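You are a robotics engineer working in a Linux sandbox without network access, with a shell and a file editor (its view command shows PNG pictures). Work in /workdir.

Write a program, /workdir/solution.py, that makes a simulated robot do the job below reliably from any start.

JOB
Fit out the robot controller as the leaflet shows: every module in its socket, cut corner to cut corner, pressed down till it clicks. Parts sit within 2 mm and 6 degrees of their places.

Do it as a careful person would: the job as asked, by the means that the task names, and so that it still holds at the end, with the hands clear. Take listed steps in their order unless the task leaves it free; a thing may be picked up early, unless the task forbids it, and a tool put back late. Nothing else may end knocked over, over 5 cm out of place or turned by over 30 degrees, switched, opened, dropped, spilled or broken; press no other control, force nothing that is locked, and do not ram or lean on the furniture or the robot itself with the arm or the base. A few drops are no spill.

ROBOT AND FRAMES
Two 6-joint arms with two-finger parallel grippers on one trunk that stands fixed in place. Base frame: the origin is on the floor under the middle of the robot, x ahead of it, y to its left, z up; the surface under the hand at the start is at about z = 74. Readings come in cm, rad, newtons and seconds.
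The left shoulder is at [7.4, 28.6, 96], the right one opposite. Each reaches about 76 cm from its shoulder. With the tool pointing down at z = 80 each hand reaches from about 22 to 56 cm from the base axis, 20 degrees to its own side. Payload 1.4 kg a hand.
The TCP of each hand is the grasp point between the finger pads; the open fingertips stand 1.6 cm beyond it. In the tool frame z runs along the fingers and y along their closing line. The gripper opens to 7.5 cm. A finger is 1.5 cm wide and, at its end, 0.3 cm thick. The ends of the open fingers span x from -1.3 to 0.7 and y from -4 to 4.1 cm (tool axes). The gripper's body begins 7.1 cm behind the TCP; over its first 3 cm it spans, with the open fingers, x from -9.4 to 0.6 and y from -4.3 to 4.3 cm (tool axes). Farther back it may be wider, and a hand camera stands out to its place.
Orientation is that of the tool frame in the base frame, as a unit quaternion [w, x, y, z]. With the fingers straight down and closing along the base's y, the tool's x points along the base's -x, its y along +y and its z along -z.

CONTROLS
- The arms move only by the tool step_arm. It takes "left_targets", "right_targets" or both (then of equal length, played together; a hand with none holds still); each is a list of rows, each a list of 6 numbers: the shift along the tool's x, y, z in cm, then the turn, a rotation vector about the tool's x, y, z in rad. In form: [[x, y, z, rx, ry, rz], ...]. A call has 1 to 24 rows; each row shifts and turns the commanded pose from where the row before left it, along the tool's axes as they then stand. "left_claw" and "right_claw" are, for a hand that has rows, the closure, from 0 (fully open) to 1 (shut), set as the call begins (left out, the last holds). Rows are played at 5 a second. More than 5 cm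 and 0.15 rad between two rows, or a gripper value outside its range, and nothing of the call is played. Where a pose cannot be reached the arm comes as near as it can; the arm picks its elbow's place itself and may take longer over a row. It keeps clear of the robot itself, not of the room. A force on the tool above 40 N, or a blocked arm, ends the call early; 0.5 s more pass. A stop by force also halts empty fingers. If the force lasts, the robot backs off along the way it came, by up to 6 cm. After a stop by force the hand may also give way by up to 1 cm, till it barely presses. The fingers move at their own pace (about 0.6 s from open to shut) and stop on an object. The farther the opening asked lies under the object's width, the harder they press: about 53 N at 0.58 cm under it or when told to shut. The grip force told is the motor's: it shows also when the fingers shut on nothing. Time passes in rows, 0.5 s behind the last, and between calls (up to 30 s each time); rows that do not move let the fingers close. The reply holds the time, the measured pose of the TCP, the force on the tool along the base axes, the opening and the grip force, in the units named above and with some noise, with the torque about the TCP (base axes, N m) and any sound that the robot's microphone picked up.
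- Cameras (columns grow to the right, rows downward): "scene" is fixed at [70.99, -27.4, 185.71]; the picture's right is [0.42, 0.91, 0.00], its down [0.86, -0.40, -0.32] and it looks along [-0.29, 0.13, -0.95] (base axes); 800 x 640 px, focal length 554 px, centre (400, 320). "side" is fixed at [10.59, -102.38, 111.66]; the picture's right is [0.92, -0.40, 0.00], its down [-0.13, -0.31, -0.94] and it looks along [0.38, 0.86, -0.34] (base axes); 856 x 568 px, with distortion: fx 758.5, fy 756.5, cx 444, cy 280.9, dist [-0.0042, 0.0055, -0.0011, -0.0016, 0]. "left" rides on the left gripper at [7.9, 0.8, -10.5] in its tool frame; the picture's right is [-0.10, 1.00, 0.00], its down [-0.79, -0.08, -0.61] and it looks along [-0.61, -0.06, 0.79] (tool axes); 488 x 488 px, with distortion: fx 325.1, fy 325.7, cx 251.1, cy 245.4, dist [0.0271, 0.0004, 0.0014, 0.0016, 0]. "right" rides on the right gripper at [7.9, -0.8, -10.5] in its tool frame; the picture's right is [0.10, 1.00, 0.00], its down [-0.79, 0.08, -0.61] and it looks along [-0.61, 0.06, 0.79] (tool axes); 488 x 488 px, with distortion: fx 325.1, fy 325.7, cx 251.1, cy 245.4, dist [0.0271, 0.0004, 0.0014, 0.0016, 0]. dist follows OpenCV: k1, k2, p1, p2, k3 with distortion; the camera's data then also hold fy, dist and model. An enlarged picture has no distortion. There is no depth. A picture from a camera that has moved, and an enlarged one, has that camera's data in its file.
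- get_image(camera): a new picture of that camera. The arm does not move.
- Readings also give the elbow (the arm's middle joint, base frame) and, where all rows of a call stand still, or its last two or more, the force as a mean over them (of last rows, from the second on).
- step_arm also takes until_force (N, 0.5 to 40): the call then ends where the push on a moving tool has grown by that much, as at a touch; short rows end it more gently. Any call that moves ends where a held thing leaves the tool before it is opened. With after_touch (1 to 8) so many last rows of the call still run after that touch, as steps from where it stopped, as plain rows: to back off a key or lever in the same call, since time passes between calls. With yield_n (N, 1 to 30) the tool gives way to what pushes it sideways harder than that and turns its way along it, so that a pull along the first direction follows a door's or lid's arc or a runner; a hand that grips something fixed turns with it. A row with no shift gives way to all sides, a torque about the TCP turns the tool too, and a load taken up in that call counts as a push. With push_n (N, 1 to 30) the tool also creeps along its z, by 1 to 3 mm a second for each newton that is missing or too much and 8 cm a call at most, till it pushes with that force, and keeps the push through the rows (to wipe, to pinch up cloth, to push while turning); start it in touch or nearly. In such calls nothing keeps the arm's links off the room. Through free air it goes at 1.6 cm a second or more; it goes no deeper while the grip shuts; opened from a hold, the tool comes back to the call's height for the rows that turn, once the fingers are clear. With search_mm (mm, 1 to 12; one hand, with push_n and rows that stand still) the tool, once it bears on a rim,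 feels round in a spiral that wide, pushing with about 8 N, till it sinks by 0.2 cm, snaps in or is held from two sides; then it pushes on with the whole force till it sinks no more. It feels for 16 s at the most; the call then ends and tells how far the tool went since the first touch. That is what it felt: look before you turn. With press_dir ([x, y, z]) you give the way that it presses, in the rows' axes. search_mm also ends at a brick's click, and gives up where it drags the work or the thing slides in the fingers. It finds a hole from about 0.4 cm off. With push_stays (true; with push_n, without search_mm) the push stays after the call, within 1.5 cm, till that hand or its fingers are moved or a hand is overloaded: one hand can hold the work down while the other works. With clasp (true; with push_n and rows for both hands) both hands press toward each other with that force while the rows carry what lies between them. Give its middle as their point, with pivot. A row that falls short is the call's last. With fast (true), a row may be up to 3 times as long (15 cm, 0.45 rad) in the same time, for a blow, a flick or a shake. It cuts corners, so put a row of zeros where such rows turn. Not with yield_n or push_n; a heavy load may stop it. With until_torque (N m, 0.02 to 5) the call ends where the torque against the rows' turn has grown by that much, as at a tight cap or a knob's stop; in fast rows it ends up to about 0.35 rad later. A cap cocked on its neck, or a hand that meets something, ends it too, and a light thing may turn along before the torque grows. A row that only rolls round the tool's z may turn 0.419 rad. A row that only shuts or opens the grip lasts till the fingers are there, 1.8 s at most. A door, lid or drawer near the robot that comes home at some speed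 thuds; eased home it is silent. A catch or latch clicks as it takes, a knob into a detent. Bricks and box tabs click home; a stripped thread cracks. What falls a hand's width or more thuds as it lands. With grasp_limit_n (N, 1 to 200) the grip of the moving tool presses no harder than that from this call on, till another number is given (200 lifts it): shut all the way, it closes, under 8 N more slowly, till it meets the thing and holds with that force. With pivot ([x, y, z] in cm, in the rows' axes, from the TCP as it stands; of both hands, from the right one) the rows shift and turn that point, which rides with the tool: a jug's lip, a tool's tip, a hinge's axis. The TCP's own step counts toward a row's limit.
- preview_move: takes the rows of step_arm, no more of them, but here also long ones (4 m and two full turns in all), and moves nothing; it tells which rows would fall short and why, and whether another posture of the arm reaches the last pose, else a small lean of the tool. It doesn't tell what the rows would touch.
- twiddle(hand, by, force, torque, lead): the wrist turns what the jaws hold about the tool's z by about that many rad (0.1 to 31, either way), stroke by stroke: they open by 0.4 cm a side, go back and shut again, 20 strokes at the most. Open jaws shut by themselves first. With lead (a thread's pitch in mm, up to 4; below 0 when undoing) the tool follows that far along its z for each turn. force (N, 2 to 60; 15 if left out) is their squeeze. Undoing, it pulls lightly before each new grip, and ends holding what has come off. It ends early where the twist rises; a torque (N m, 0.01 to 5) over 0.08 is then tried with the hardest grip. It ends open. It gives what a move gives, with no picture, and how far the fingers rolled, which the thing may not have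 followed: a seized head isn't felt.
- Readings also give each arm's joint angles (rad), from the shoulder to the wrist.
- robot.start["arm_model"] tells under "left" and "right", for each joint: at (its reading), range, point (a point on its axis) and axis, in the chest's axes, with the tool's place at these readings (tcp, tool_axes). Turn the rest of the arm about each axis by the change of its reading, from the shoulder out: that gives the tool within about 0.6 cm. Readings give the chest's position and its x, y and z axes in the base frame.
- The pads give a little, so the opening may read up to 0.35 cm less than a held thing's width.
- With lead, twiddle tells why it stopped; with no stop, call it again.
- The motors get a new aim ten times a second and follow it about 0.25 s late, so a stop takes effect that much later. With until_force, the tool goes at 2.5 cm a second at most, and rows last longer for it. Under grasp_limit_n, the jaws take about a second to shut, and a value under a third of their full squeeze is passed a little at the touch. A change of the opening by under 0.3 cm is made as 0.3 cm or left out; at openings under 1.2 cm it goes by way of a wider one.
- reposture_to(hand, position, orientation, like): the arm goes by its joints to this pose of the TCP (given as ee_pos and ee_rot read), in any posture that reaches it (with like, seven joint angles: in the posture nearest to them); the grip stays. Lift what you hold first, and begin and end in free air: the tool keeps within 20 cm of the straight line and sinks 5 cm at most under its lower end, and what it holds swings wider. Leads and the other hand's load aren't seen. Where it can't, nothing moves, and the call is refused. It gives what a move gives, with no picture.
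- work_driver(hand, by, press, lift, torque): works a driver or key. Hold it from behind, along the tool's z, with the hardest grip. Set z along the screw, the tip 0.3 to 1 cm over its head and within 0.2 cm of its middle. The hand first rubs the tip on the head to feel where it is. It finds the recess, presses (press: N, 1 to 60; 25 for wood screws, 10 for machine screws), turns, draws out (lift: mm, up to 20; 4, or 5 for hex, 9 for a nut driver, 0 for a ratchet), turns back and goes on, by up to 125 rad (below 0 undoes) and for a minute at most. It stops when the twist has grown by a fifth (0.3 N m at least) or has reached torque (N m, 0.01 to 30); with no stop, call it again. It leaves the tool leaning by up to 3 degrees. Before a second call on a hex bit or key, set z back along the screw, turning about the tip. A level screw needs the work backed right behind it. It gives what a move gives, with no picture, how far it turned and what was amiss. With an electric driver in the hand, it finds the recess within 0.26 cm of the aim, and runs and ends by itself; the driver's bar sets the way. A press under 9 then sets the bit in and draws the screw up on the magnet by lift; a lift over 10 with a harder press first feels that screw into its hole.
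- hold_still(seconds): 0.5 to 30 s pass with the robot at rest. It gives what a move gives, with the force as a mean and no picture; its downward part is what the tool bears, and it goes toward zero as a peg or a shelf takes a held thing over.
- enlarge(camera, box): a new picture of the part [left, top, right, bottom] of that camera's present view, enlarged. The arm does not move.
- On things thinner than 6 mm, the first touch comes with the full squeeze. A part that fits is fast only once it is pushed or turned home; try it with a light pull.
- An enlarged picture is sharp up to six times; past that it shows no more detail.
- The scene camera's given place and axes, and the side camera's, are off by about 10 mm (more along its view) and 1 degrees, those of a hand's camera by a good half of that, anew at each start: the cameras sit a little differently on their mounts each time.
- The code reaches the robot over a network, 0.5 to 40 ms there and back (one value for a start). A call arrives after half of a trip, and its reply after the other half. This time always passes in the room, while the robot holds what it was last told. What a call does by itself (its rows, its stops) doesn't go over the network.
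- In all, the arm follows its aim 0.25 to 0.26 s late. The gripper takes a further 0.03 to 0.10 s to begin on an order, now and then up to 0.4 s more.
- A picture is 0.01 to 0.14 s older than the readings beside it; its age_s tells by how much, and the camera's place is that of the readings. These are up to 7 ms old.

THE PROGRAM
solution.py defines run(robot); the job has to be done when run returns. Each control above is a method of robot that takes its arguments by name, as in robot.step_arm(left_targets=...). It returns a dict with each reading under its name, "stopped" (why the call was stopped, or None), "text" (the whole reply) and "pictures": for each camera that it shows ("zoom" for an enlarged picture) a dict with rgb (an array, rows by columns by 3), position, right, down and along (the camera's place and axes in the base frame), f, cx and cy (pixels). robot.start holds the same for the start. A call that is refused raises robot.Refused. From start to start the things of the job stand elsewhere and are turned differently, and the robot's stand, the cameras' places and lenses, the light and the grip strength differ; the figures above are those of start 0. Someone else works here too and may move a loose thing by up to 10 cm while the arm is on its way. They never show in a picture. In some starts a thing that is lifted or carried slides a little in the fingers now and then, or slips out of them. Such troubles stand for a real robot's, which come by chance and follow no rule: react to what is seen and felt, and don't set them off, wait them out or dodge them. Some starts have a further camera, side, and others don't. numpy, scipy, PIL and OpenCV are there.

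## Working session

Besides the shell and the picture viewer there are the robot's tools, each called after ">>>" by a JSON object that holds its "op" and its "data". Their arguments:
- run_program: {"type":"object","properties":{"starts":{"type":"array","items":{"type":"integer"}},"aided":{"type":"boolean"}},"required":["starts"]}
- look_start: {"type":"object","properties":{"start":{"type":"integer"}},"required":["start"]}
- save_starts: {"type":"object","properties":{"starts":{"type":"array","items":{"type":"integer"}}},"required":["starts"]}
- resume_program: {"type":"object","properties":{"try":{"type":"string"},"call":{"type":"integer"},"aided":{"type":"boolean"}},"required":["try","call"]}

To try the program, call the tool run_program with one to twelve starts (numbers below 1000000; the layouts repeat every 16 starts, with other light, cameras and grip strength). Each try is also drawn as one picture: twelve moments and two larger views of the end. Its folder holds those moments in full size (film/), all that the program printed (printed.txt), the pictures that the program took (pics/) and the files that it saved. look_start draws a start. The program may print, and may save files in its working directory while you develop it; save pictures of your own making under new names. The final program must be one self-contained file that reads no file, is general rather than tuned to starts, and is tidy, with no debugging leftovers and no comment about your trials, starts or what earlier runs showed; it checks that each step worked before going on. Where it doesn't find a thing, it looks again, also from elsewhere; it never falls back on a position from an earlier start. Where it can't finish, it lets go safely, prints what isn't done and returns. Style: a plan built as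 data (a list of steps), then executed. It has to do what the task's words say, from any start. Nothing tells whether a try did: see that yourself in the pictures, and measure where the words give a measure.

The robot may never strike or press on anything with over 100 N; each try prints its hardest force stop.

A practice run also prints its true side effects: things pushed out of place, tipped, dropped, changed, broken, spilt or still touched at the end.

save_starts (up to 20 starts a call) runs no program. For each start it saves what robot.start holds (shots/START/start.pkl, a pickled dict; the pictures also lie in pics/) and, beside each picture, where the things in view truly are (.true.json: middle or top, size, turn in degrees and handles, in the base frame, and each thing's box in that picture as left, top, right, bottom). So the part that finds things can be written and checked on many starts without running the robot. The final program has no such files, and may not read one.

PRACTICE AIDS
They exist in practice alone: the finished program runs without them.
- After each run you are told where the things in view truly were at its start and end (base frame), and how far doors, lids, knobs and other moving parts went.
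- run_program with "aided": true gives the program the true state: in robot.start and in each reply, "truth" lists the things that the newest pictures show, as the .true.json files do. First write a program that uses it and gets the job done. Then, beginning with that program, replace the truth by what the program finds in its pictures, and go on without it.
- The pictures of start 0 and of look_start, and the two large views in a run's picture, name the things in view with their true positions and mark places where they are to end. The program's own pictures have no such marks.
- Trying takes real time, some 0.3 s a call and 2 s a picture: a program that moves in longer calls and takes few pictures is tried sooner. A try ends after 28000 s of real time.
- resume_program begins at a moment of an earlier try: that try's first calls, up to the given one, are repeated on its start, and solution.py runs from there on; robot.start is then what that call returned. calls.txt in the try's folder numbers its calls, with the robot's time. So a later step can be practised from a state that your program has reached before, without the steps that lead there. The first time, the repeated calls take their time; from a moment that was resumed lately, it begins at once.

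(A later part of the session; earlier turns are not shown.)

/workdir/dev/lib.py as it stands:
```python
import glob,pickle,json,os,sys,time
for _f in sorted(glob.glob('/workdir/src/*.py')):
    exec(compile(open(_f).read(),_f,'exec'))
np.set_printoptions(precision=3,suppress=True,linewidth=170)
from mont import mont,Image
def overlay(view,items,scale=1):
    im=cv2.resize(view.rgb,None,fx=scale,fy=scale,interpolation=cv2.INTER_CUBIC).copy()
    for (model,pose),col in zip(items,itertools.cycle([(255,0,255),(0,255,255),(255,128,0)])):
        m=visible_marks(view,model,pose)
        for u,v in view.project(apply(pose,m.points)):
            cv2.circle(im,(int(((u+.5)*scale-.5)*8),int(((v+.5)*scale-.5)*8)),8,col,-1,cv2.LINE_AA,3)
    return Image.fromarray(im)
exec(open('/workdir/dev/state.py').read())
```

```bash
cd /workdir; cat src/65_seeking.py src/80_job.py
```

```text
# ---------------------------------------------------------------- finding a module that has been moved or has fallen

LOOKOUTS = ((52, 10), (52, -10), (33, 0), (38, 35), (38, -35), (62, 38), (62, -38), (68, 0))


class Seeker:
    """Looks for modules wherever and however they may lie, and makes sure of each find with a hand's camera."""

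    def __init__(self, cell):
        self.cell, self.given_up = cell, []

    def seek(self):
        cell = self.cell
        if cell.missing() not in ([], self.given_up):
            for tries, vantage in enumerate(self.vantages()):
                self.comb(*vantage, least=max(0.6, 0.78 - 0.08 * tries))
                if not cell.missing():
                    break
        self.given_up = cell.missing()

    def vantages(self):
        """Views of the table, each with the table's colour and a means to get a closer view of a place."""
        cell = self.cell
        for which in (0, 2):
            for hand in cell.hands.values():
                cell.rest(hand, which)
            cell.look_over()
            cell.check_board()
            yield cell.overview, cell.table_colour, cell.look_at
        relief = Relief([UNSEEN], cell.relief())
        for x, y in LOOKOUTS:
            hand = cell.hands["left" if y > 0 else "right"]
            poses = cell.outlooks(hand, [np.array([x, y, TABLE + 2])], (33,), relief)
            for _ in cell.visit(hand, sorted(poses, key=lambda pose: pose[2, :3] @ SIGHT)[:1], relief):
                view = hand.picture()
                yield view, table_colour(view), hand.close_up

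    def comb(self, view, table, closer, least):
        """Examine the places in a view that look most like a missing module; a find needs the least support."""
        leads = [lead for kind in dict.fromkeys(self.cell.missing()) for lead in self.leads(view, table, closer, kind)]
        for _, kind, guesses in sorted(leads, key=lambda lead: -lead[0])[:len(self.cell.missing()) + 2]:
            if kind in self.cell.missing() and any(map(self.vacant, guesses)):
                fit = self.examine(kind, guesses)
                if fit.support > least and self.vacant(fit.pose):
                    self.cell.parts.append(self.part_at(kind, fit.pose))

    def leads(self, view, table, closer, kind):
        """For each patch of a module's colour: a score, the module's kind and the poses that it may have there."""
        cell, relief = self.cell, self.cell.relief()
        fitting = cell.unexplained(view, table, kind.colour,
                                   [part for part in cell.parts if kind.colour in ("plain", part.kind.colour)])
        pixels = view.f / np.linalg.norm(view.on_level(view.size / 2, TABLE) - view.pose[:3, 3])
        for _ in range(5):
            patch = peak(fitting, pixels, kind.size[1])
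            if patch is None:
                return
            cv2.circle(fitting, np.int32(patch), int(max(2.0, 0.8 * kind.body.radius) * pixels), 0, -1)
            below = TABLE - relief.room(Relief.WIDE, view.on_level(patch[None], TABLE + 3)) + 1.2
            point = view.on_level(patch, (TABLE + below) / 2 + 2)
            near = closer(point, kind.body.radius + 3.5)
            found = recognise(near, table, kind, point, 3)[:3] + recognise_tumbled(near, table, kind, point, 3)
            found = [(score, pose) for score, pose in found if score > 0.4]
            if found:
                best = max(score for score, _ in found)
                heights = np.arange(0, below - TABLE + 1.6, 1.0)
                yield best, kind, [onto_table(near, kind, pose, over) for _, pose in found for over in heights]
                if best > 0.8 and self.cell.missing().count(kind) == 1:
                    return

    def vacant(self, pose):
        return all(part.kind.body.gap(apply(inv(part.pose), pose[:3, 3])) > 0.3 for part in self.cell.parts)

    def examine(self, kind, guesses):
        """Look at a place from several sides; gives the best fit of a module there."""
        cell, places = self.cell, np.array(guesses)[:, :3, 3]
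        point, screens = np.median(places, 0), cell.screens()
        relief = Relief([(kind.body, guesses[0])], cell.relief())
        options, distances = [], (21 + kind.body.radius, 30 + kind.body.radius)
        for hand in cell.hands.values():
            poses = cell.outlooks(hand, [point], distances, relief, (-40, -25, -10, 5, 20, 32))
            clear = [not any(solid.hides(*apply(inv(pose), np.array([eye, point + EZ]))) for solid, pose, _ in screens)
                     for eye in (poses @ hand.mount)[:, :3, 3]]
            options.append((hand, poses[clear] if any(clear) else poses))
        hand, poses = max(options, key=lambda option: len(option[1]))
        if not len(poses):
            return Fit(guesses[0])
        half, views = kind.body.radius + 1.5 + np.percentile(np.linalg.norm(places - point, axis=1), 80), []
        for _ in cell.visit(hand, poses[varied(poses[:, :3, :3] @ SIGHT, 4)], Relief([UNSEEN], relief)):
            views.append(hand.close_up(point, half))
            views[-1].blockers += [screen for screen in screens if screen[0] is not BOARD_SOLIDS[1]]
        return identify(views, kind, guesses)

    def part_at(self, kind, pose):
        for socket in self.cell.empty():
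            off = six_of(inv(self.cell.seat(socket)) @ pose)
            if SOCKETS[socket][0] is kind and np.all(np.abs(off) < (0.35, 0.35, 0.85, 0.08, 0.08, 0.08)):
                return Part(kind, self.cell.seat(socket), socket)
        bare = max(0.1, self.cell.bareness(kind, pose))
        return Part(kind, settled(kind, pose) if rests_flat(kind, pose) else pose, bare=bare)

    def confirm(self, part):
        """Make sure which way round a part lies."""
        self.cell.parts.remove(part)
        fit = self.examine(part.kind, [part.pose])
        self.cell.parts.append(self.part_at(part.kind, fit.pose if fit.support > 0.5 else part.pose))

# ---------------------------------------------------------------- the job

PLAN = [("survey",), *[("calibrate", hand) for hand in HANDS], *[("fit", socket) for socket in SOCKETS]]

# Besides a step that goes wrong, a picture or a pose may be too poor to compute with.
SETBACKS = (Trouble, ValueError, cv2.error)


class Job:
    """Carries out the steps of the plan."""

    def __init__(self, robot):
        self.cell = Cell(robot)
        self.planner, self.seeker = Planner(self.cell), Seeker(self.cell)
        self.handler = Handler(self.cell, self.seeker)

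    def survey(self):
        self.cell.survey()

    def calibrate(self, name):
        self.cell.calibrate(self.cell.hands[name])

    def fit(self, socket):
        """Look, choose and act till the socket is filled. A setback is reported, and the work taken up anew."""
        reason, deadlocks = "the moves lead nowhere", 0
        for _ in range(30):
            try:
                if self.advance(socket):
                    return
            except SETBACKS as setback:
                reason = setback
                print(f"{socket}: {setback}.")
                if isinstance(setback, Deadlock):
                    deadlocks, self.seeker.given_up = deadlocks + 1, []
                if deadlocks == 3:
                    break
        raise Trouble(f"{socket} is not filled, since {reason}")

    def advance(self, socket):
        """Take one action toward filling a socket; tells whether none was left to take."""
        self.unload()
        self.cell.glance()
        self.seeker.seek()
        action = self.planner.tidying() or self.planner.filling(socket)
        if action is not None:
            self.do(action)
        return action is None

    def do(self, action):
        if isinstance(action, Drag):
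            self.handler.drag(action.hand, action.part, action.touch, action.vector)
        elif isinstance(action, Tamp):
            self.handler.tamp(action.hand, action.part, action.touch)
        else:
            self.handler.pick(action.hand, action.part, action.grasp)
            if action.socket:
                self.handler.insert(action.hand, action.socket)
            else:
                self.handler.place(action.hand, action.place)

    def unload(self):
        """Set down whatever a hand still holds, to be looked at anew."""
        for hand in self.cell.hands.values():
            if hand.load:
                hand.play([hand.aim] * 3)
                if hand.opening < width_in(*hand.load) - 0.6:
                    hand.load = None
                else:
                    self.cell.parts.remove(self.handler.place(hand, self.planner.unloading(hand)))

    def withdraw(self):
        """Leave both hands empty and clear of the work, as far as that can be done."""
        steps = [self.unload] * 3 + [functools.partial(step, hand) for step in (self.handler.lower, self.cell.rest) * 2
                                     for hand in self.cell.hands.values()]
        for step in steps:
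            with contextlib.suppress(*SETBACKS):
                step()


def run(robot):
    job = Job(robot)
    try:
        for step, *arguments in PLAN:
            getattr(job, step)(*arguments)
    except SETBACKS as setback:
        print(f"Stopped: {setback}.")
    job.withdraw()
    home = [part.socket for part in job.cell.parts if part.home]
    undone = [socket for socket in SOCKETS if socket not in home]
    print(f"Not clicked home: {', '.join(undone)}." if undone else "Every module has clicked into its socket.")
```

```bash
cd /workdir; cat src/60_cell.py
```

```text
# ---------------------------------------------------------------- what is known of the workplace

# The room that modules may take up whose places are not known.
UNSEEN = (box((18, -80, TABLE), (85, 80, TABLE + 9)), np.eye(4))
# The line of sight, in the tool's axes, that passes clear of the fingers.
SIGHT = unit(np.array([-0.36, 0, 0.93]))


@dataclass(eq=False)
class Part:
    """A module that no hand holds.

    sure tells that a hand's camera has shown which way round it lies; bare is how much of it looks like the table.
    """
    kind: Kind
    pose: np.ndarray
    socket: str = ""
    home: bool = False
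    sure: bool = True
    bare: float = 0.25
    surprises: int = 0


def level_board(pose):
    return frame(rot(math.atan2(pose[1, 0], pose[0, 0]) * EZ), (*pose[:2, 3], TABLE + RIM_HEIGHT))


def varied(features, count):
    """The indices of some rows that are as unlike as may be, in the order of a short tour."""
    picks = [int(np.argmin(np.linalg.norm(features - np.median(features, 0), axis=1)))]
    while len(picks) < count:
        picks.append(int(np.linalg.norm(features[:, None] - features[picks], axis=2).min(1).argmax()))
    tour = picks[:1]
    while len(tour) < len(set(picks)):
        tour.append(min(set(picks) - set(tour), key=lambda i: np.abs(features[i] - features[tour[-1]]).max()))
    return tour


class Cell:
    """The robot's two hands and the things on the table. tamps counts the fingertip presses at each socket."""

    RESTS = (((6, 52, 101), 90), ((22, 50, 108), 50), ((-4, 50, 104), 108))

    def __init__(self, robot):
        self.robot = robot
        self.hands = {name: Hand(robot, name) for name in HANDS}
        self.parts, self.board, self.leaflet, self.table = [], None, None, None
        self.levelling, self.robot_place, self.overview, self.table_colour = np.eye(4), np.eye(4), None, None
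        self.first_tints, self.tamps = None, dict.fromkeys(SOCKETS, 0)

    def fixtures(self):
        things = [(solid, self.robot_place) for solid in ROBOT_SOLIDS]
        if self.board is None:
            return things + [UNSEEN, (box((64, -80, TABLE), (95, 80, TABLE + 28)), np.eye(4))]
        return things + [(solid, self.board) for solid in BOARD_SOLIDS] + [(LEAFLET.solid, self.leaflet)]

    def things(self, *without):
        return self.fixtures() + [(part.kind.body, part.pose) for part in self.parts if part not in without]

    def relief(self, *without):
        return Relief(self.things(*without))

    def loose(self):
        return [part for part in self.parts if not part.socket]

    def empty(self):
        return [name for name in SOCKETS if all(part.socket != name for part in self.parts)]

    def seat(self, socket):
        return self.board @ seat_of(socket)

    def inset(self, points):
        """How far points lie within the table's edges."""
        return -(points[..., :2] @ self.table[:, :2].T + self.table[:, 2]).max(-1)

    def under_deck(self, part):
        outline = apply(inv(self.robot_place) @ part.pose, part.kind.skin) * (1, 1, 0)
        return DECK.gap(outline + DECK.middle[2] * EZ).min() < 0.2

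    def screens(self, *without):
        """What may hide a thing from a camera."""
        return [(solid, pose, 0.1) for solid, pose in self.things(*without)]

    def rest(self, hand, which=0):
        """Bring a hand out of the other's way and out of the scene camera's."""
        (x, y, z), bearing = self.RESTS[which]
        side = SIDE[hand.name]
        goal = hand.kinematics.tool(inverse(hand.name, tool_pose((x, y * side, z), bearing * side)))
        if apart(hand.tool, goal)[0] > 2:
            hand.travel(goal, Relief([UNSEEN], self.relief()), None if hand.load else WIDEST)

    def make_way_for(self, hand):
        for other in self.hands.values():
            if other is not hand:
                self.rest(other)

    def look_over(self):
        picture = self.robot.get_image(camera="scene")["pictures"]["scene"]
        self.overview = View(picture, self.levelling @ camera_pose(picture))
        self.table_colour = table_colour(self.overview)

    def look_at(self, point, half):
        picture = self.robot.enlarge(camera="scene", box=zoom_box(self.overview, point, half))["pictures"]["zoom"]
        return View(picture, self.overview.pose)

    def spot_board(self, slack):
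        """The board's pose as the scene camera sees it; None if it is not made out."""
        def screened(views, board):
            for view in views:
                view.blockers = [(part.kind.body, board @ seat_of(part.socket), 0.1)
                                 for part in self.parts if part.socket]
            return views

        known = [] if self.board is None else [self.board]
        for guess in known + board_guesses(self.overview, self.table_colour):
            turned = [guess @ frame(rot(yaw * DEG * EZ), z * EZ) for yaw in np.arange(-6, 7, 1.5) for z in (-2, 0, 2)]
            views = [self.look_at(guess[:3, 3], 21)]
            fit = find_board(screened(views, guess), turned, 60, (3, 3, 3, 0.03, 0.03, 0.1))
            if fit.support > 0.35:
                views += [self.look_at(apply(fit.pose, x * EX), 11) for x in (-9, 9)]
                fit = fit_edges(screened(views, fit.pose), BOARD, fit.pose, slack, (6, 4, 3, 2, 2),
                                level_board(fit.pose) if known else None)
                if fit.support > 0.45:
                    return fit.pose
        return None

    def find_fixtures(self):
        """Find the board, level the scene camera on it, and find the leaflet and the table's edges."""
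        seen = self.spot_board((3, 3, 3, 0.05, 0.05, 0.1))
        if seen is not None:
            board = level_board(seen)
            self.levelling = board @ inv(seen) @ self.levelling
            self.overview.pose = board @ inv(seen) @ self.overview.pose
            self.leaflet = find_leaflet(self.overview, self.table_colour, board)
            if self.leaflet is not None:
                self.board, self.table = board, find_table(self.overview, self.table_colour)
                self.first_tints = tints(self.overview, self.table_colour)

    def check_board(self):
        """Follow the board if it has been moved."""
        seen = self.spot_board((3, 3, 0.05, 0.002, 0.002, 0.1))
        if seen is not None and max(np.divide(apart(level_board(seen), self.board), (0.4, 0.8))) > 1:
            self.board = level_board(seen)
            for part in self.parts:
                part.pose = self.seat(part.socket) if part.socket else part.pose

    def missing(self):
        wanted = [kind for kind, _, _ in SOCKETS.values()]
        for kind in [part.kind for part in self.parts] + [hand.load[0] for hand in self.hands.values() if hand.load]:
            wanted.remove(kind)
        return wanted

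    def unexplained(self, view, table, colour, parts):
        """How well each pixel fits a module of a colour, leaving out the fixtures and some parts."""
        spots = view.on_level(np.stack(np.meshgrid(*map(np.arange, view.size)), -1), TABLE)
        in_reach = np.hypot(spots[..., 0] - SHOULDER["left"][0], np.abs(spots[..., 1]) - SHOULDER["left"][1]) < 84
        mask = ((self.inset(spots) > 0) & in_reach).astype(np.uint8)
        if view is self.overview:
            (tint, light), (first_tint, first_light) = tints(view, table), self.first_tints
            changed = (np.abs(tint - first_tint) > 0.2) | (np.abs(light - first_light) > 0.25)
            off_board = np.ones_like(mask)
            for solid in BOARD_SOLIDS:
                blot(off_board, view, solid, self.board, 0.4)
            mask &= off_board | changed
        for solid, pose in self.fixtures() + [(part.kind.body, part.pose) for part in parts]:
            if solid not in BOARD_SOLIDS:
                blot(mask, view, solid, pose, 0.4)
        return likeness(view, table, colour) * mask

    def search(self):
        """Look in the scene camera's view for the missing modules that rest on the table."""
        view, table = self.overview, self.table_colour
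        pixels = view.f / (view.pose[2, 3] - TABLE)
        for colour in dict.fromkeys(kind.colour for kind in self.missing()):
            wanted = [kind for kind in self.missing() if kind.colour == colour]
            fitting, finds, chosen = self.unexplained(view, table, colour, self.parts), [], []
            for _ in range(len(wanted) + 8):
                patch = peak(fitting, pixels, max(kind.size[1] for kind in wanted))
                if patch is None:
                    break
                point = view.on_level(patch, TABLE + 2)
                near = self.look_at(point, 7.5)
                near.blockers += self.screens()
                options = {kind: recognise(near, table, kind, point, 3)[0] for kind in dict.fromkeys(wanted)}
                kind, (score, pose) = max(options.items(), key=lambda option: option[1][0])
                cv2.circle(fitting, np.int32(patch), int(1.5 * pixels), 0, -1)
                if score > 0.5 and all(apart(pose, other)[0] > 1.3 for _, other in finds):
                    finds.append((options, pose))
                    blot(fitting, view, kind.body, pose, 0.5)
                    scores = np.array([[options[kind][0] for kind in wanted] for options, _ in finds])
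                    chosen = [(wanted[k], *finds[i][0][wanted[k]]) for i, k in zip(*linear_sum_assignment(-scores))]
                    if sum(score > 0.65 for _, score, _ in chosen) == len(wanted):
                        break
            self.parts += [Part(kind, pose, sure=False, bare=self.bareness(kind, pose)) for kind, score, pose in chosen
                           if score > 0.5]

    def survey(self):
        """With the arms out of the way, find the board, the leaflet and the modules."""
        for which in range(len(self.RESTS)):
            for hand in self.hands.values():
                self.rest(hand, which)
            self.look_over()
            if self.board is None:
                self.find_fixtures()
            if self.board is not None:
                self.search()
                if not self.missing():
                    break
        if self.board is None:
            raise Trouble("the board and its leaflet are not found")

    def bareness(self, kind, pose):
        """The share of a module's place that has the table's colour in the scene camera's view."""
        inner = self.overview.project(apply(pose, 0.6 * kind.skin))[:, None]
        return self.overview.colours(inner, likeness(self.overview, self.table_colour, "table")).mean()

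    def glance(self):
        """Strike off the parts in whose place bare table has come to show."""
        self.look_over()
        self.parts = [part for part in self.parts
                      if part.socket or self.bareness(part.kind, part.pose) < part.bare + 0.35]

    def outlooks(self, hand, targets, distances, relief, tilts=(-10, 5, 20, 32)):
        """Tool poses, in reach and in the open, from which the hand's camera looks down at one of some targets."""
        poses, leans, rolls = [], (-25, 0, 25), (-80, -40, 0, 40, 80)
        for target, tilt, lean, roll, far in itertools.product(targets, tilts, leans, rolls, distances):
            out = target - SHOULDER[hand.name]
            turn = tool_pose(None, math.atan2(out[1], out[0]) / DEG, tilt, lean, roll)
            sight = turn[:3, :3] @ SIGHT
            if sight[2] < -0.6:
                poses.append(shift(target - far * sight - turn[:3, :3] @ hand.mount[:3, 3]) @ turn)
        poses = np.array(poses)
        joints = hand.kinematics.joints(poses)
        return poses[(hand.kinematics.strain(joints, 2 * DEG) + hand.dislike(poses) < 1)
                     & (relief.room(Relief.LINKS, apply(poses, hand.outline(WIDEST))) > 0)
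                     & (relief.arm_room(hand.name, joints) > 1) & (poses[:, 1, 3] * SIDE[hand.name] > -15)]

    def visit(self, hand, poses, relief):
        """Bring the hand to rest at one pose after another; gives a turn at each that it gets to."""
        self.make_way_for(hand)
        for pose in poses:
            try:
                hand.travel(shift(1.5 * EZ) @ pose, relief, WIDEST)
                hand.slide(-1.5 * EZ)
            except Trouble:
                continue
            hand.play([hand.aim])
            yield

    def calibrate(self, hand):
        """Learn where the hand's camera sits, and what the arm's readings mean, from views of the board."""
        relief, shots = self.relief(), []
        poses = self.outlooks(hand, apply(self.board, np.array([(x, -2, 0) for x in (-9, 0, 9)])), (23, 31), relief)
        for _ in self.visit(hand, poses[varied(hand.kinematics.joints(poses) * (2, 1, 1, 1, 1, 0.4), 10)], relief):
            view = hand.picture()
            view.pose, view.blockers = hand.told_mount, []
            shots.append((hand.read, view))
        fingers = find_fingers([view for _, view in shots[:4]], hand.opening)
        if fingers.support < 0.5:
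            raise Trouble(f"the {hand.name} camera does not show the fingers as expected")
        hand.mount, now = inv(fingers.pose) @ hand.told_mount, hand.read
        for _ in range(2):
            failed = []
            for hand.read, view in shots:
                hand.pose_view(view).blockers += self.screens()[len(self.fixtures()):]
                swing = (2 if hand.kinematics.sightings else 4) * DEG
                guesses = [hand.tool @ frame(rot(np.multiply(turn, swing)), z * EZ) @ inv(hand.tool) @ self.board
                           for turn in itertools.product((-1, 0, 1), repeat=3) for z in (-1.5, 0, 1.5)]
                fit = find_board([view], guesses, 70, (2, 2, 2, 0.1, 0.1, 0.1))
                if fit.support > 0.55:
                    hand.learn(self.board, fit)
                else:
                    failed.append((hand.read, view))
            shots = failed
        hand.read = now
        if len(hand.kinematics.sightings) < 5:
            raise Trouble(f"the {hand.name} camera does not make out the board")
        self.rest(hand)
        offsets = [tool[:3, 3] - forward(each.name, joints)[:3, 3]
                   for each in self.hands.values() for joints, tool, _ in each.kinematics.sightings]
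        self.robot_place = shift(np.mean(offsets, 0) * (1, 1, 0))
```

```bash
cd /workdir; cat dev/r9.py; cat dev/ed.py; cat dev/build.py; cat dev/t_stuck.py; ls runs | tail -30
```

```text
from lib import *
def recs(d):
    f=open(d+'/rec.pkl','rb');out=[]
    while 1:
        try: out.append(pickle.load(f))
        except EOFError: return out
R=recs('/workdir/runs/'+sys.argv[1]);h=sys.argv[2]
np.set_printoptions(precision=1)
for n in range(int(sys.argv[3]),int(sys.argv[4])):
    name,kw,e=R[n-1]
    if h+'_joint angles' in e: print(n,name,[k for k in kw if 'targets' in k],len(kw.get(h+'_targets',[])),e[h+'_ee_pos'],e[h+'_opening'],e.get(h+'_contact_force'),np.delete(e[h+'_joint angles'],2)/DEG,e['stopped'],[l[:150] for l in e['text'].split('\n') if 'reach' in l])
def sub(f,a,b):
    f='/workdir/src/'+f;s=open(f).read();assert s.count(a)==1,(f,s.count(a),a);open(f,'w').write(s.replace(a,b))
def span(f,a,b,new):
    f='/workdir/src/'+f;s=open(f).read();i=s.index(a);j=s.index(b,i+1) if b else len(s);open(f,'w').write(s[:i]+new+s[j:])
import glob,sys
s=''.join(open(f).read()+'\n' for f in sorted(glob.glob('/workdir/src/*.py'))).rstrip()+'\n'
if len(sys.argv)>1: s+='\nexec(open("/workdir/dev/hooks.py").read())\n'+''.join(open(f'/workdir/dev/{f}').read() for f in sys.argv[1:] if f!='dev')
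open('/workdir/solution.py','w').write(s)
_press=Handler.press;_seen=set();_ins=Handler.insert;_full=PRESSES
def insert(h,hand,socket):
    global PRESSES
    if socket not in _seen: PRESSES=(4,7)
    _seen.add(socket)
    try: return _ins(h,hand,socket)
    finally: PRESSES=_full
Handler.insert=insert
023_start112
023_start113
023_start114
023_start115
023_start116
023_start117
023_start118
023_start119
024_start108
024_start112
024_start113
024_start114
024_start115
024_start117
025_start120
025_start121
025_start122
025_start123
025_start124
025_start125
025_start126
025_start127
025_start128
025_start129
025_start130
025_start131
026_start120
026_start121
026_start122
026_start127
```

```bash
cd /workdir; cat dev/hooks.py; grep -n "class Planner" -A200 src/50_planning.py
```

```text
import pickle,time,sys,os,traceback,functools,io
from PIL import Image
np.set_printoptions(precision=2,suppress=True,linewidth=200)
LOG=open('log.txt','w');STATE={'clock':0,'n':0}
def log(*a): print(f"[{STATE['n']} {STATE['clock']:.0f}]",*a,file=LOG,flush=True)
class Tap:
    def __init__(s,r): s.r=r;s.start=r.start;s.Refused=r.Refused;s.f=open('rec.pkl','wb')
    def __getattr__(s,name):
        def call(**kw):
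            r=getattr(s.r,name)(**kw);STATE['n']+=1;STATE['clock']=r.get('clock',STATE['clock']);STATE['last']=r
            e={k:v for k,v in r.items() if k!='pictures'}
            e['pictures']={c:{k:v for k,v in p.items() if k!='rgb'} for c,p in r.get('pictures',{}).items()}
            pickle.dump((name,kw,e),s.f);s.f.flush()
            if r.get('truth') and kw.get('camera')=='scene' and name=='get_image': STATE['truth']=r['truth'] if isinstance(r['truth'],list) else r['truth'].get('things',[])
            if r.get('stopped'): log('STOPPED',r['stopped'])
            for line in r['text'].split('\n'):
                if not line.startswith(('left','right','clock','chest','taken','truth')) and 'times; it has an f' not in line and not line.startswith(('stops so far','stopped in')): log('TEXT',line[:300])
            return r
        return call
def draw(view,items,name,scale=1):
    im=cv2.resize(view.rgb,None,fx=scale,fy=scale,interpolation=cv2.INTER_CUBIC).copy()
    for (model,pose),col in zip(items,itertools.cycle([(255,0,255),(0,255,255),(255,128,0)])):
        m=model.marks(apply(inv(pose),view.pose[:3,3]),view.f);m=m[view.open_to(apply(pose,m.points))]
        for u,v in view.project(apply(pose,m.points)): cv2.circle(im,(int(((u+.5)*scale-.5)*8),int(((v+.5)*scale-.5)*8)),9,col,-1,cv2.LINE_AA,3)
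    os.makedirs('dbg',exist_ok=True);Image.fromarray(im).save(f"dbg/{STATE['n']:04d}_{name}.jpg",quality=88)
G=globals()
def after(owner,name):
    def deco(f):
        if (name not in owner) if isinstance(owner,dict) else not hasattr(owner,name): return
        old=owner[name] if isinstance(owner,dict) else getattr(owner,name)
        @functools.wraps(old)
        def new(*a,**k):
            t=time.process_time();r=old(*a,**k);STATE['dt']=time.process_time()-t;f(r,*a,**k);return r
        if isinstance(owner,dict): owner[name]=new
        else: setattr(owner,name,new)
    return deco
def before(owner,name):
    def deco(f):
        if not hasattr(owner,name): return
        old=getattr(owner,name)
        @functools.wraps(old)
        def new(*a,**k):
            f(*a,**k);return old(*a,**k)
        setattr(owner,name,new)
    return deco
exec(open('/workdir/dev/state.py').read())
def keep(name,*a):
    os.makedirs('cases',exist_ok=True);dump_state(a,f"cases/{STATE['n']:04d}_{name}.pkl")
def checkpoint(obj):
    os.makedirs('state',exist_ok=True);dump_state(obj,f"state/{STATE['n']}.pkl")
def restore(run,n,robot):
    STATE['n']=n;return load_state(f'/workdir/runs/{run}/state/{n}.pkl',robot)
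@after(G,'find_board')
def _(r,views,guesses,*a):
    if len(guesses)<5: log('  board',round(r.support,2),r.count,six_of(inv(guesses[0])@r.pose)*(1,1,1,57,57,57));draw(views[0],[(BOARD,r.pose)],'board',1.5);keep('board',views,guesses,*a)
@after(G,'find_fingers')
def _(r,*a): log('  fingers',round(r.support,2),six_of(r.pose))
@after(G,'find_near')
def _(r,view,kind,pose,reach,*a):
    log('  near',kind.name,round(r.support,2),r.count,brief(r.pose),'off',r.pose[:3,3]-pose[:3,3],round(apart(pose,r.pose)[1],1),f"{STATE['dt']:.1f}s");draw(view,[(kind,r.pose)],'near');keep('near',view,kind,pose,reach,*a)
@after(G,'find_held')
def _(r,view,tool,kind,held,reach,*a,**k):
    h=inv(tool)@r.pose
    log('  held',kind.name,round(r.support,2),r.count,'off',h[:3,3]-held[:3,3],rotvec(h[:3,:3]@held[:3,:3].T)/DEG,'y',round(h[1,3],2),f"{STATE['dt']:.1f}s");draw(view,[(kind,r.pose)],'held');keep('held',view,tool,kind,held,reach,*a)
@after(Cell,'survey')
def _(r,c,*a):
    log('survey missing',[k.name for k in c.missing()],'board',brief(c.board),'leaflet',brief(c.leaflet))
    for p in c.loose(): log('   ',p.kind.name,brief(p.pose))
    draw(c.overview,[(LEAFLET,c.leaflet)]+[(p.kind,p.pose) for p in c.parts],'survey',1.5)
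@after(Cell,'calibrate')
def _(r,c,h): log('calibrated',h.name,len(h.kinematics.sightings),h.kinematics.errors[:3],h.kinematics.errors[12:18]/DEG,h.kinematics.errors[18:]/DEG)
@after(Hand,'sink')
def _(r,h,goal,within=1,point=(0,0,TIP),*a,**k): log('  sink',apply(h.tool,np.array(point))-apply(goal,np.array(point)),round(apart(h.tool,goal)[1],1),'lag',round(h.lag(),2))
@after(Hand,'touch_down')
def _(r,h,*a): log('  touch',r,'F',h.force,'lag',round(h.lag(),2),'z',round(apply(h.tool@h.load[1],h.load[0].body.corners)[:,2].min(),2) if h.load else '')
@after(Handler,'press')
def _(r,*a): log('  PRESS',r)
@after(Hand,'grip')
def _(r,h,g): log('  grip',round(g,2),h.opening,'F',h.force,'lag',round(h.lag(),2))
def gdesc(g): return 'xyz'[np.argmax(np.abs(g[:3,1]))]+'%.0f'%(math.acos(np.clip(-g[2,2],-1,1))/DEG)
def say(a):
    if a is None: log('PLAN none')
    elif isinstance(a,Tamp): log('PLAN tamp',a.hand.name,a.part.socket)
    elif isinstance(a,Drag): log('PLAN drag',a.hand.name,a.part.kind.name,brief(a.part.pose),a.vector)
    else: log('PLAN',a.hand.name,a.part.kind.name,brief(a.part.pose),gdesc(a.grasp),'->',a.socket or brief(a.place),'q',a.hand.kinematics.joints(a.part.pose@a.grasp)/DEG)
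@before(Job,'do')
def _(j,a): say(a);checkpoint(j)
_advance=Job.advance
def advance(j,s):
    try: return _advance(j,s)
    except Exception as t:
        log('TROUBLE',t)
        if not isinstance(t,Trouble): log('Error',traceback.format_exc()[-900:])
        checkpoint(j);raise
Job.advance=advance
@after(Hand,'push')
def _(r,h,point,stages): log('  push',stages[0][1],'off',apply(h.tool,point)-apply(stages[-1][0],point),'F',h.force)
@after(Hand,'aim_anew')
def _(r,h,p): log('  ANEW',np.array(apart(h.read,p)))
def truth_near(c,kind,pose):
    ts=[t for t in STATE.get('truth',[]) if t.get('name')==kind.name and 'centre' in t]
    if not ts: return ''
    off=c.robot_place[:3,3];t=min(ts,key=lambda t:np.linalg.norm(np.array(t['centre'])+off-pose[:3,3]))
    return f"truth {np.array(t['centre'])+off} tilt {t.get('tilt')} {t.get('foot_top_z')}"
_glance=Cell.glance
def glance(c):
    was=list(c.parts);_glance(c)
    for p in was:
        if not p.socket:
            bare=c.bareness(p.kind,p.pose)
            if bare>p.bare+.2: log('  glance','GONE' if p not in c.parts else 'kept',p.kind.name,brief(p.pose),round(bare,2),round(p.bare,2))
Cell.glance=glance
@after(G,'shows_way_round')
def _(r,view,kind,pose):
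    if not r: log('  DOUBT',kind.name,brief(pose))
@before(Seeker,'comb')
def _(s,view,table,closer,least):
    log('COMB',[k.name for k in s.cell.missing()],view.pose[:3,3]);draw(view,[(p.kind,p.pose) for p in s.cell.parts],'comb',1.5);keep('comb',s.cell,view,table)
@after(G,'recognise_tumbled')
def _(r,view,table,kind,point,reach):
    log('  tumbled',kind.name,point,np.array([a for a,_ in r[:4]]),brief(r[0][1]) if r else '',f"{STATE['dt']:.1f}s");draw(view,[(kind,p) for _,p in r[:1]],'tumbled');keep('tumbled',view,table,kind,point,reach)
@after(G,'identify')
def _(r,views,kind,guesses):
    log('  identify',kind.name,len(views),len(guesses),round(r.support,2),brief(r.pose),f"{STATE['dt']:.1f}s");keep('identify',views,kind,guesses)
    for i,v in enumerate(views): draw(v,[(kind,r.pose)],f'identify{i}')
@after(Seeker,'part_at')
def _(r,s,kind,pose): log('FOUND',kind.name,brief(r.pose),r.socket,truth_near(s.cell,kind,pose))
@after(Cell,'spot_board')
def _(r,c,slack): log('  spot_board',None if r is None else six_of(inv(c.board)@r)*(1,1,1,57,57,57) if c.board is not None else brief(r))
_run=run
def run(robot):
    try: _run(Tap(robot))
    except Exception: traceback.print_exc(file=LOG);print(traceback.format_exc()[-600:])
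def resume(name,n,robot,first=None,steps=99):
    j=restore(name,n,Tap(robot));Job.__init__=lambda s,r:s.__dict__.update(j.__dict__)
    done=[p.socket for p in j.cell.parts if p.home]
    PLAN[:]=[s for s in PLAN if s[0] not in('survey','calibrate') and (s[0]!='fit' or s[1] not in done)][:steps]
    try:
        if first: first(j)
        _run(robot)
    except Exception: traceback.print_exc(file=LOG);print(traceback.format_exc()[-600:])
184:class Planner:
185-    """Says what to do next to get a part into a socket."""
186-
187-    def __init__(self, cell):
188-        self.cell, self.hands, self.can_wait = cell, list(cell.hands.values()), []
189-
190-    def spots(self, clear_of=()):
191-        """Places to set a part down, each with a cost for being far from the board or near the table's edge."""
192-        board = self.cell.board[:3, 3]
193-        spots = grid(np.arange(23.0, board[0] + 8, 3), np.arange(-57.0, 58, 3), [0])
194-        spots = spots[self.cell.inset(spots) > 7]
195-        for part in clear_of:
196-            spots = spots[np.linalg.norm(spots[:, :2] - part.pose[:2, 3], axis=1) > 19]
197-        brink = np.clip(19 - self.cell.inset(spots), 0, None)
198-        return spots, 0.02 * np.linalg.norm(spots[:, :2] - board[:2], axis=1) + 0.04 * brink ** 2
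199-
200-    def next_socket(self, kind):
201-        return next(name for name in self.cell.empty() if SOCKETS[name][0] is kind)
202-
203-    def filled(self, *without):
204-        """The relief as it will be with the board full."""
205-        return Relief([(SOCKETS[name][0].body, self.cell.seat(name)) for name in self.cell.empty()],
206-                      self.cell.relief(*without))
207-
208-    def routes(self, part, clear_of=(), grasps=None, later=False):
209-        grasps, relief = grasps or grasps_of(part.kind), self.cell.relief(part)
210-        direct = grasps.seating(self.hands, relief, self.cell.seat(self.next_socket(part.kind)))
211-        return Routes(grasps, self.hands, self.filled(part) if later else relief, direct,
212-                      *self.spots(clear_of), settled(part.kind, part.pose)[:3, :3])
213-
214-    def starts(self, part, relief):
215-        """The cost of each grasp where the part now is. From under the robot's deck it cannot be lifted."""
216-        costs = grasps_of(part.kind).holding(self.hands, relief, part.pose)[..., 0]
217-        return costs + (np.inf if self.cell.under_deck(part) else 0)
218-
219-    def filling(self, socket):
220-        """The next action for a socket; None once it is filled."""
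221-        for part in self.cell.parts:
222-            if part.socket == socket:
223-                return None if part.home or self.cell.tamps[socket] > 3 else self.tamping(part)
224-        kind, seat = SOCKETS[socket][0], self.cell.seat(socket)
225-        grasps, options = grasps_of(kind), []
226-        for part in self.cell.loose():
227-            if part.kind is kind:
228-                relief = self.cell.relief(part)
229-                starts = self.starts(part, relief)
230-                options.append((part, starts, starts + grasps.costs + grasps.seating(self.hands, relief, seat)))
231-        if not options:
232-            raise Deadlock(f"no {kind.name} is found")
233-        part, starts, direct = min(options, key=lambda option: (option[2].min(), option[1].min()))
234-        if direct.min() > 8:
235-            routes = self.routes(part)
236-            totals = starts + routes.taking() - MOVE_COST
237-            if not np.isfinite(totals.min()):
238-                if action := self.freeing(part, routes):
239-                    return action
240-                self.cell.parts.remove(part)
241-                raise Deadlock(f"the {kind.name} is out of reach")
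242-            if totals.min() < direct.min() - 0.5:
243-                hand, grasp = np.unravel_index(totals.argmin(), totals.shape)
244-                place = routes.place(routes.setting_down()[hand, grasp])
245-                return Carry(part, self.hands[hand], grasps.poses[grasp], place)
246-        hand, grasp = np.unravel_index(direct.argmin(), direct.shape)
247-        return Carry(part, self.hands[hand], grasps.poses[grasp], socket=socket)
248-
249-    def tamping(self, part):
250-        relief, options = self.cell.relief(part), []
251-        for hand in self.hands:
252-            for touch, slant in touches(hand, apply(part.pose, part.kind.size[2] / 2 * EZ)):
253-                if relief.hand_room(touch, 0) > 0.3:
254-                    effort = hand.kinematics.strain(hand.kinematics.joints(touch)) + hand.dislike(touch)
255-                    options.append((effort + 3 * slant, hand, inv(part.pose) @ touch))
256-        cost, hand, touch = min(options, key=lambda option: option[0], default=(np.inf, None, None))
257-        if not np.isfinite(cost):
258-            raise Trouble(f"no finger reaches the top of the {part.kind.name}")
259-        return Tamp(part, hand, touch)
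260-
261-    def tidying(self):
262-        """An action for a part that lies on or against something, or that the filled board would put out of reach."""
263-        def place_on_board(part):
264-            return apply(inv(self.cell.board), part.pose[:3, 3])
265-
266-        for part in sorted(self.cell.loose(), key=lambda part: -abs(place_on_board(part)[0])):
267-            (x, y, _), flat = place_on_board(part), rests_flat(part.kind, part.pose)
268-            if part in self.can_wait or (flat and (y < 0 or abs(x) > 30)):
269-                continue
270-            routes = self.routes(part, later=True)
271-            if flat and (self.starts(part, self.filled(part)) + routes.taking()).min() < 3 * MOVE_COST + 8:
272-                self.can_wait.append(part)
273-            elif action := self.aside(part, routes) or self.freeing(part, routes):
274-                return action
275-        return None
276-
277-    def aside(self, part, routes):
278-        """Take a part to where it is best placed for its own turn; None if it cannot be taken."""
279-        places = routes.setting_down(40)
280-        totals = self.starts(part, self.cell.relief(part)) + routes.grasps.costs + places.min((2, 3))
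281-        if not np.isfinite(totals.min()):
282-            return None
283-        hand, grasp = np.unravel_index(totals.argmin(), totals.shape)
284-        return Carry(part, self.hands[hand], routes.grasps.poses[grasp], routes.place(places[hand, grasp]))
285-
286-    def unloading(self, hand):
287-        """Where to set down what a hand holds."""
288-        kind, held = hand.load
289-        routes = self.routes(Part(kind, hand.tool @ held), grasps=Grasps(kind, [*grasps_of(kind).poses, inv(held)]))
290-        places = routes.setting_down(40)[self.hands.index(hand), -1]
291-        if not np.isfinite(places.min()):
292-            raise Trouble(f"there is no place for the {kind.name}")
293-        return routes.place(places)
294-
295-    def freeing(self, part, routes):
296-        """No grasp leads on from where the part is: clear a neighbour away or drag the part, if either can be done."""
297-        drag = plan_drag(part, routes, self.cell.relief(part), self.cell.inset)
298-        distances = {other: apart(other.pose, part.pose)[0] for other in self.cell.loose() if other is not part}
299-        others = sorted((other for other in distances if distances[other] < 18), key=distances.get)
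300-        helpful = [other for other in others
301-                   if np.isfinite((self.starts(part, self.cell.relief(part, other)) + routes.taking()).min())]
302-        for other in helpful + ([] if drag else others):
303-            action = self.aside(other, self.routes(other, [part], later=True))
304-            if action:
305-                return action
306-        for other in others:
307-            drag = drag or plan_drag(other, self.routes(other, [part]), self.cell.relief(other), self.cell.inset)
308-        return drag
```

```bash
cd /workdir; awk -F'[][ ]' '$2>=700 && $2<=830' runs/026_start122/log.txt | cut -c1-230; cd dev; python r9.py 026_start122 right 735 790 | cut -c1-200; python r9.py 026_start122 left 735 736 | cut -c1-200
```

```text
[700 992]   push [ -0.  -0. -10.] off [-0.14 -0.15  0.19] F [0.  0.4 9.3]
[701 994]   push [ -0.  -0. -14.] off [-0.12 -0.15  0.03] F [-0.6  0.   8.1]
[702 996] TEXT heard: snap
[702 996]   push [ -0.  -0. -18.] off [-0.14 -0.18 -0.31] F [-2.8  0.6  6.9]
[703 998]   push [0. 0. 0.] off [-0.01 -0.03  0.02] F [ 1.2  0.6 -1. ]
[703 998]   PRESS home
[704 999]   grip 7.5 7.49 F [ 0.7  0.2 -0.5] lag -0.93
[707 1001] PLAN right small amplifier (44.6,-34.6,76.80)+z/0 yaw-56 y0 -> J4 q [-12.26  43.36  92.54  44.13  91.25  42.95]
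[710 1006]   near small amplifier 0.93 179 (44.5,-34.7,76.84)+z/0 yaw-56 off [-0.04 -0.07  0.04] 0.2 0.4s
[712 1008]   sink [ 0.1  -0.01  0.08] 0.1 lag 0.17
[713 1008]   near small amplifier 0.94 179 (44.6,-34.7,76.81)+z/0 yaw-56 off [ 0.05 -0.03 -0.03] 0.1 0.4s
[715 1010]   sink [ 0.08 -0.06  0.02] 0.1 lag 0.18
[717 1012]   sink [-0.01  0.06  0.05] 0.2 lag 0.25
[719 1015]   grip 0 5.93 F [1.4 0.  1.7] lag 0.11
[721 1016]   held small amplifier 0.55 134 off [ 0.19  0.01 -0.14] [-0.11 -0.22  0.12] y 0.01 0.2s
[724 1020]   held small amplifier 0.63 135 off [ 0.01  0.   -0.06] [0.06 0.31 0.  ] y 0.01 0.3s
[731 1026]   sink [-0.03  0.15  0.15] 0.1 lag 1.41
[732 1026]   board 0.88 196 [-0.03 -0.01 -0.1   0.03 -0.06  0.02]
[733 1026]   held small amplifier 0.71 101 off [-0.75 -0.    0.48] [-0.05 -0.34  0.02] y 0.01 0.2s
[754 1042] TEXT heard: snap
[756 1043]   sink [-0.05 -0.14 -0.28] 0.3 lag 2.3
[758 1046]   push [-0. -0. -4.] off [-0.07 -0.15  0.99] F [ -5.9 -10.6  19.6]
[759 1047]   push [-0. -0. -7.] off [-0.11 -0.16  0.92] F [-2.7 -9.8 22.4]
[760 1048]   push [ -0.  -0. -10.] off [-0.13 -0.17  0.85] F [ -6.5 -10.9  24.2]
[761 1050]   push [0. 0. 0.] off [-0.05 -0.12  0.25] F [ -1.4 -10.1  12.9]
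[761 1050]   PRESS outside
[762 1051]   sink [-0.03 -0.12 -0.92] 0.1 lag 1.12
[763 1051]   board 0.89 202 [-0.54 -0.09 -0.05 -0.08  0.28  0.31]
[764 1051]   held small amplifier 0.7 100 off [-0.38 -0.03 -0.23] [ 0.2  -6.03 -0.16] y -0.02 0.2s
[777 1063]   sink [ 0.03 -0.17  0.08] 0.4 lag -1.21
[779 1066]   push [-0. -0. -4.] off [-0.02 -0.16  1.32] F [ -4.2 -23.2  20.5]
[780 1067]   push [-0. -0. -7.] off [-0.09 -0.16  1.22] F [ -9.2 -24.1  22.5]
[781 1068]   push [ -0.  -0. -10.] off [-0.13 -0.17  1.16] F [ -5.2 -24.3  26.2]
[782 1070]   push [0. 0. 0.] off [ 0.   -0.13  0.26] F [ -6.9 -23.   11.4]
[782 1070]   PRESS outside
[783 1071]   sink [ 0.   -0.11 -0.63] 0.4 lag -2.12
[784 1071]   board 0.87 222 [-1.   -0.13  0.03  0.06  0.59  0.57]
[785 1071]   held small amplifier 0.66 102 off [-0.1   0.02  0.31] [ 0.03  0.1  -0.07] y -0.0 0.2s
[799 1082] STOPPED stopped in row 1 (right hand): the force on the tool passed its limit at 40 N (the readings are from after the stop); the commanded pose is now the measured one
[799 1082] TROUBLE the right arm was stopped on its way
[801 1089] TEXT heard: pop
[804 1095]   ANEW [0.13 0.17]
[806 1095]   held small amplifier 0.49 102 off [ 0.05 -0.   -0.11] [ 0.04  0.1  -0.11] y -0.01 0.3s
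[812 1100]   sink [0.1  0.01 0.41] 0.3 lag 1.69
[815 1102]   touch True F [0.6 2.1 9.8] lag 1.87 z 75.0
[816 1104]   grip 7.2 7.22 F [-0.3  0.2 -0.2] lag 2.01
[819 1108]   near small amplifier 0.92 179 (34.3,-12.4,76.86)+z/0 yaw30 off [-0.83 -0.38  0.06] 0.5 0.4s
[825 1114]   spot_board [ 0.   -0.   -0.01 -0.03 -0.03 -0.01]
[825 1114] COMB ['small amplifier'] [  5.78 -16.89 188.19]
[826 1114]   tumbled small amplifier [ 34.59 -11.3   76.  ] [0.86 0.8  0.77 0.68] (34.3,-12.3,76.73)+z/1 yaw30 7.6s
735 step_arm ['right_targets'] 1 [54.03, -13.25, 80.86] 5.93 [-2.6, -2.8, 3.8] [ 14.9  60.1  53.2  67.   91.6 104.1] None []
736 step_arm ['right_targets'] 1 [54.01, -13.2, 80.85] 5.93 [-0.5, -2.6, 6.7] [ 15.   59.8  53.8  66.5  91.8 104.3] None []
737 step_arm ['right_targets'] 1 [54.01, -13.18, 80.81] 5.93 [-3.0, -3.5, 5.9] [ 15.1  59.9  53.5  66.7  91.7 104.3] None []
738 step_arm ['right_targets'] 1 [54.03, -13.16, 80.83] 5.93 [0.1, -3.9, 6.9] [ 15.   60.1  53.1  67.   91.6 104.3] None []
739 step_arm ['right_targets'] 1 [54.02, -13.14, 80.85] 5.93 [1.7, -3.9, 7.2] [ 15.1  60.2  53.   67.   91.7 104.4] None []
740 step_arm ['right_targets'] 1 [54.04, -13.11, 80.78] 5.93 [-2.0, -4.9, 6.2] [ 15.1  60.6  52.4  67.5  91.7 104.4] None []
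741 step_arm ['right_targets'] 1 [54.02, -13.1, 80.77] 5.93 [-0.7, -5.1, 7.8] [ 15.1  60.   53.5  66.6  91.7 104.4] None []
742 step_arm ['right_targets'] 1 [54.01, -13.08, 80.76] 5.93 [-1.8, -6.5, 7.0] [ 15.2  59.9  53.8  66.3  91.6 104.4] None []
743 step_arm ['right_targets'] 1 [54.02, -13.08, 80.74] 5.93 [-4.4, -5.5, 7.1] [ 15.1  60.1  53.5  66.6  91.6 104.3] None []
744 step_arm ['right_targets'] 1 [54.03, -13.07, 80.75] 5.93 [-1.2, -6.8, 8.4] [ 15.1  60.1  53.5  66.5  91.4 104.3] None []
745 step_arm ['right_targets'] 1 [54.03, -13.03, 80.73] 5.93 [-2.8, -6.1, 8.7] [ 15.1  60.2  53.3  66.7  91.4 104.3] None []
746 step_arm ['right_targets'] 1 [54.03, -13.03, 80.68] 5.93 [-3.6, -6.9, 9.2] [ 15.1  60.2  53.5  66.5  91.3 104.2] None []
747 step_arm ['right_targets'] 1 [54.02, -13.02, 80.67] 5.93 [-4.4, -8.2, 10.1] [ 15.1  60.4  53.   66.8  91.3 104.1] None []
748 step_arm ['right_targets'] 1 [54.02, -13.0, 80.64] 5.93 [-3.5, -8.3, 11.7] [ 15.1  60.4  53.2  66.6  91.3 104.2] None []
749 step_arm ['right_targets'] 1 [54.01, -13.01, 80.63] 5.93 [-2.3, -8.0, 11.8] [ 15.1  59.8  54.3  65.7  91.2 104.2] None []
750 step_arm ['right_targets'] 1 [54.02, -12.99, 80.59] 5.93 [-6.4, -9.2, 12.4] [ 15.1  60.   54.1  65.9  91.2 104.2] None []
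751 step_arm ['right_targets'] 1 [54.03, -12.98, 80.59] 5.93 [-5.6, -9.6, 11.8] [ 15.1  60.2  53.7  66.2  91.3 104.2] None []
752 step_arm ['right_targets'] 1 [54.04, -12.96, 80.57] 5.93 [-6.4, -10.0, 10.8] [ 15.2  60.5  53.1  66.7  91.3 104.3] None []
753 step_arm ['right_targets'] 1 [54.02, -12.96, 80.38] 5.93 [-3.1, -8.2, 10.9] [ 15.1  60.2  54.1  65.6  91.2 104.3] None []
754 step_arm ['right_targets'] 1 [54.02, -12.93, 80.25] 5.93 [-3.0, -9.7, 11.0] [ 15.2  60.5  53.8  65.7  91.3 104.3] None []
755 step_arm ['right_targets'] 1 [54.04, -12.94, 80.23] 5.93 [-6.2, -10.6, 11.3] [ 15.2  60.8  53.3  66.2  91.3 104.3] None []
756 step_arm ['right_targets'] 1 [54.02, -12.94, 80.24] 5.93 [-1.2, -9.0, 12.3] [ 15.2  60.4  54.   65.6  91.3 104.3] None []
757 step_arm ['right_targets'] 5 [54.02, -12.93, 80.19] 5.93 [-4.9, -10.4, 13.9] [ 15.2  60.5  53.9  65.6  91.3 104.3] None []
758 step_arm ['right_targets'] 3 [54.01, -12.95, 80.11] 5.93 [-5.9, -10.6, 19.6] [ 15.2  60.6  53.9  65.6  91.3 104.3] None []
759 step_arm ['right_targets'] 2 [53.97, -12.96, 80.04] 5.93 [-2.7, -9.8, 22.4] [ 15.2  60.6  54.1  65.5  91.2 104.3] None []
760 step_arm ['right_targets'] 2 [53.96, -12.98, 79.97] 5.93 [-6.5, -10.9, 24.2] [ 15.1  60.7  54.1  65.5  91.2 104.2] None []
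761 step_arm ['right_targets'] 5 [54.02, -12.94, 80.22] 5.93 [-1.4, -10.1, 12.9] [ 15.1  60.3  54.3  65.3  91.  104.3] None []
762 step_arm ['right_targets'] 5 [54.04, -12.94, 80.3] 5.93 [-2.6, -10.7, 8.4] [ 15.1  60.3  54.3  65.4  91.  104.3] None []
765 step_arm ['right_targets'] 5 [54.06, -12.96, 80.29] 5.93 [-2.0, -10.9, 9.0] [ 14.5  59.6  55.8  64.   89.2 103.8] None []
766 step_arm ['right_targets'] 4 [54.04, -12.92, 80.26] 5.93 [-8.9, -12.7, 8.6] [ 13.8  59.   57.6  62.2  87.  103.3] None []
767 step_arm ['right_targets'] 3 [54.06, -12.82, 80.26] 5.93 [-5.8, -13.6, 9.9] [ 13.7  58.8  58.   61.8  86.6 103.3] None []
768 step_arm ['right_targets'] 1 [54.08, -12.78, 80.28] 5.93 [-8.0, -16.6, 8.4] [ 13.7  59.3  57.   62.6  86.3 103.2] None []
769 step_arm ['right_targets'] 1 [54.04, -12.73, 80.3] 5.93 [-7.7, -17.4, 9.4] [ 13.7  59.3  57.   62.6  86.3 103.2] None []
770 step_arm ['right_targets'] 1 [54.05, -12.67, 80.29] 5.93 [-7.7, -18.4, 9.4] [ 13.7  59.1  57.6  62.   86.  103.1] None []
771 step_arm ['right_targets'] 1 [54.08, -12.62, 80.36] 5.93 [-0.9, -19.5, 9.6] [ 13.7  59.   57.6  61.9  85.8 103.2] None []
772 step_arm ['right_targets'] 1 [54.07, -12.54, 80.33] 5.93 [-9.9, -21.6, 10.9] [ 13.5  59.2  57.4  62.   85.  102.9] None []
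773 step_arm ['right_targets'] 1 [54.06, -12.5, 80.33] 5.93 [-8.9, -22.7, 9.6] [ 13.6  59.3  57.3  62.   85.1 102.9] None []
774 step_arm ['right_targets'] 1 [54.07, -12.39, 80.36] 5.93 [-4.4, -21.2, 10.9] [ 13.7  59.2  57.3  62.   85.1 102.9] None []
775 step_arm ['right_targets'] 1 [54.07, -12.36, 80.35] 5.93 [-7.0, -22.7, 10.8] [ 13.8  59.3  57.3  62.   85.  102.9] None []
776 step_arm ['right_targets'] 1 [54.06, -12.31, 80.37] 5.93 [-5.8, -23.1, 11.7] [ 13.8  59.3  57.2  62.   85.1 102.9] None []
777 step_arm ['right_targets'] 1 [54.08, -12.15, 80.4] 5.93 [-3.2, -23.4, 11.9] [ 14.   59.3  57.   62.1  85.2 102.9] None []
778 step_arm ['right_targets'] 5 [54.04, -12.18, 80.32] 5.93 [-5.3, -23.2, 15.4] [ 14.   59.4  57.   62.   85.2 102.9] None []
779 step_arm ['right_targets'] 3 [54.02, -12.14, 80.24] 5.93 [-4.2, -23.2, 20.5] [ 14.1  59.   58.1  61.1  85.2 103. ] None []
780 step_arm ['right_targets'] 3 [53.96, -12.14, 80.14] 5.93 [-9.2, -24.1, 22.5] [ 14.1  59.2  58.   61.2  85.2 102.9] None []
781 step_arm ['right_targets'] 3 [53.92, -12.15, 80.08] 5.93 [-5.2, -24.3, 26.2] [ 14.1  59.1  58.2  61.1  85.3 102.8] None []
782 step_arm ['right_targets'] 6 [54.04, -12.12, 80.34] 5.93 [-6.9, -23.0, 11.4] [ 14.   58.9  58.   61.2  85.1 102.9] None []
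783 step_arm ['right_targets'] 5 [54.05, -12.11, 80.39] 5.93 [-6.7, -24.4, 9.5] [ 14.   59.   57.7  61.5  85.1 102.9] None []
786 step_arm ['right_targets'] 1 [54.1, -12.03, 80.42] 5.93 [-10.2, -26.2, 10.1] [ 14.1  60.4  54.8  63.8  85.  102.9] None []
787 step_arm ['right_targets'] 1 [54.12, -12.0, 80.42] 5.93 [-9.1, -27.6, 10.1] [ 14.1  60.5  54.7  63.9  85.1 103. ] None []
788 step_arm ['right_targets'] 1 [54.13, -11.97, 80.44] 5.93 [-3.7, -27.8, 10.5] [ 14.2  60.4  54.8  63.8  85.1 103. ] None []
789 step_arm ['right_targets'] 1 [54.11, -11.92, 80.46] 5.93 [-3.3, -28.0, 12.1] [ 14.3  59.9  55.7  63.   85.1 103. ] None []
735 step_arm ['right_targets'] 0 [6.05, 52.23, 101.0] 7.49 [0.9, 0.3, 0.4] [-90.   -0.9  98.7  82.3  89.9  -0.1] None []
```

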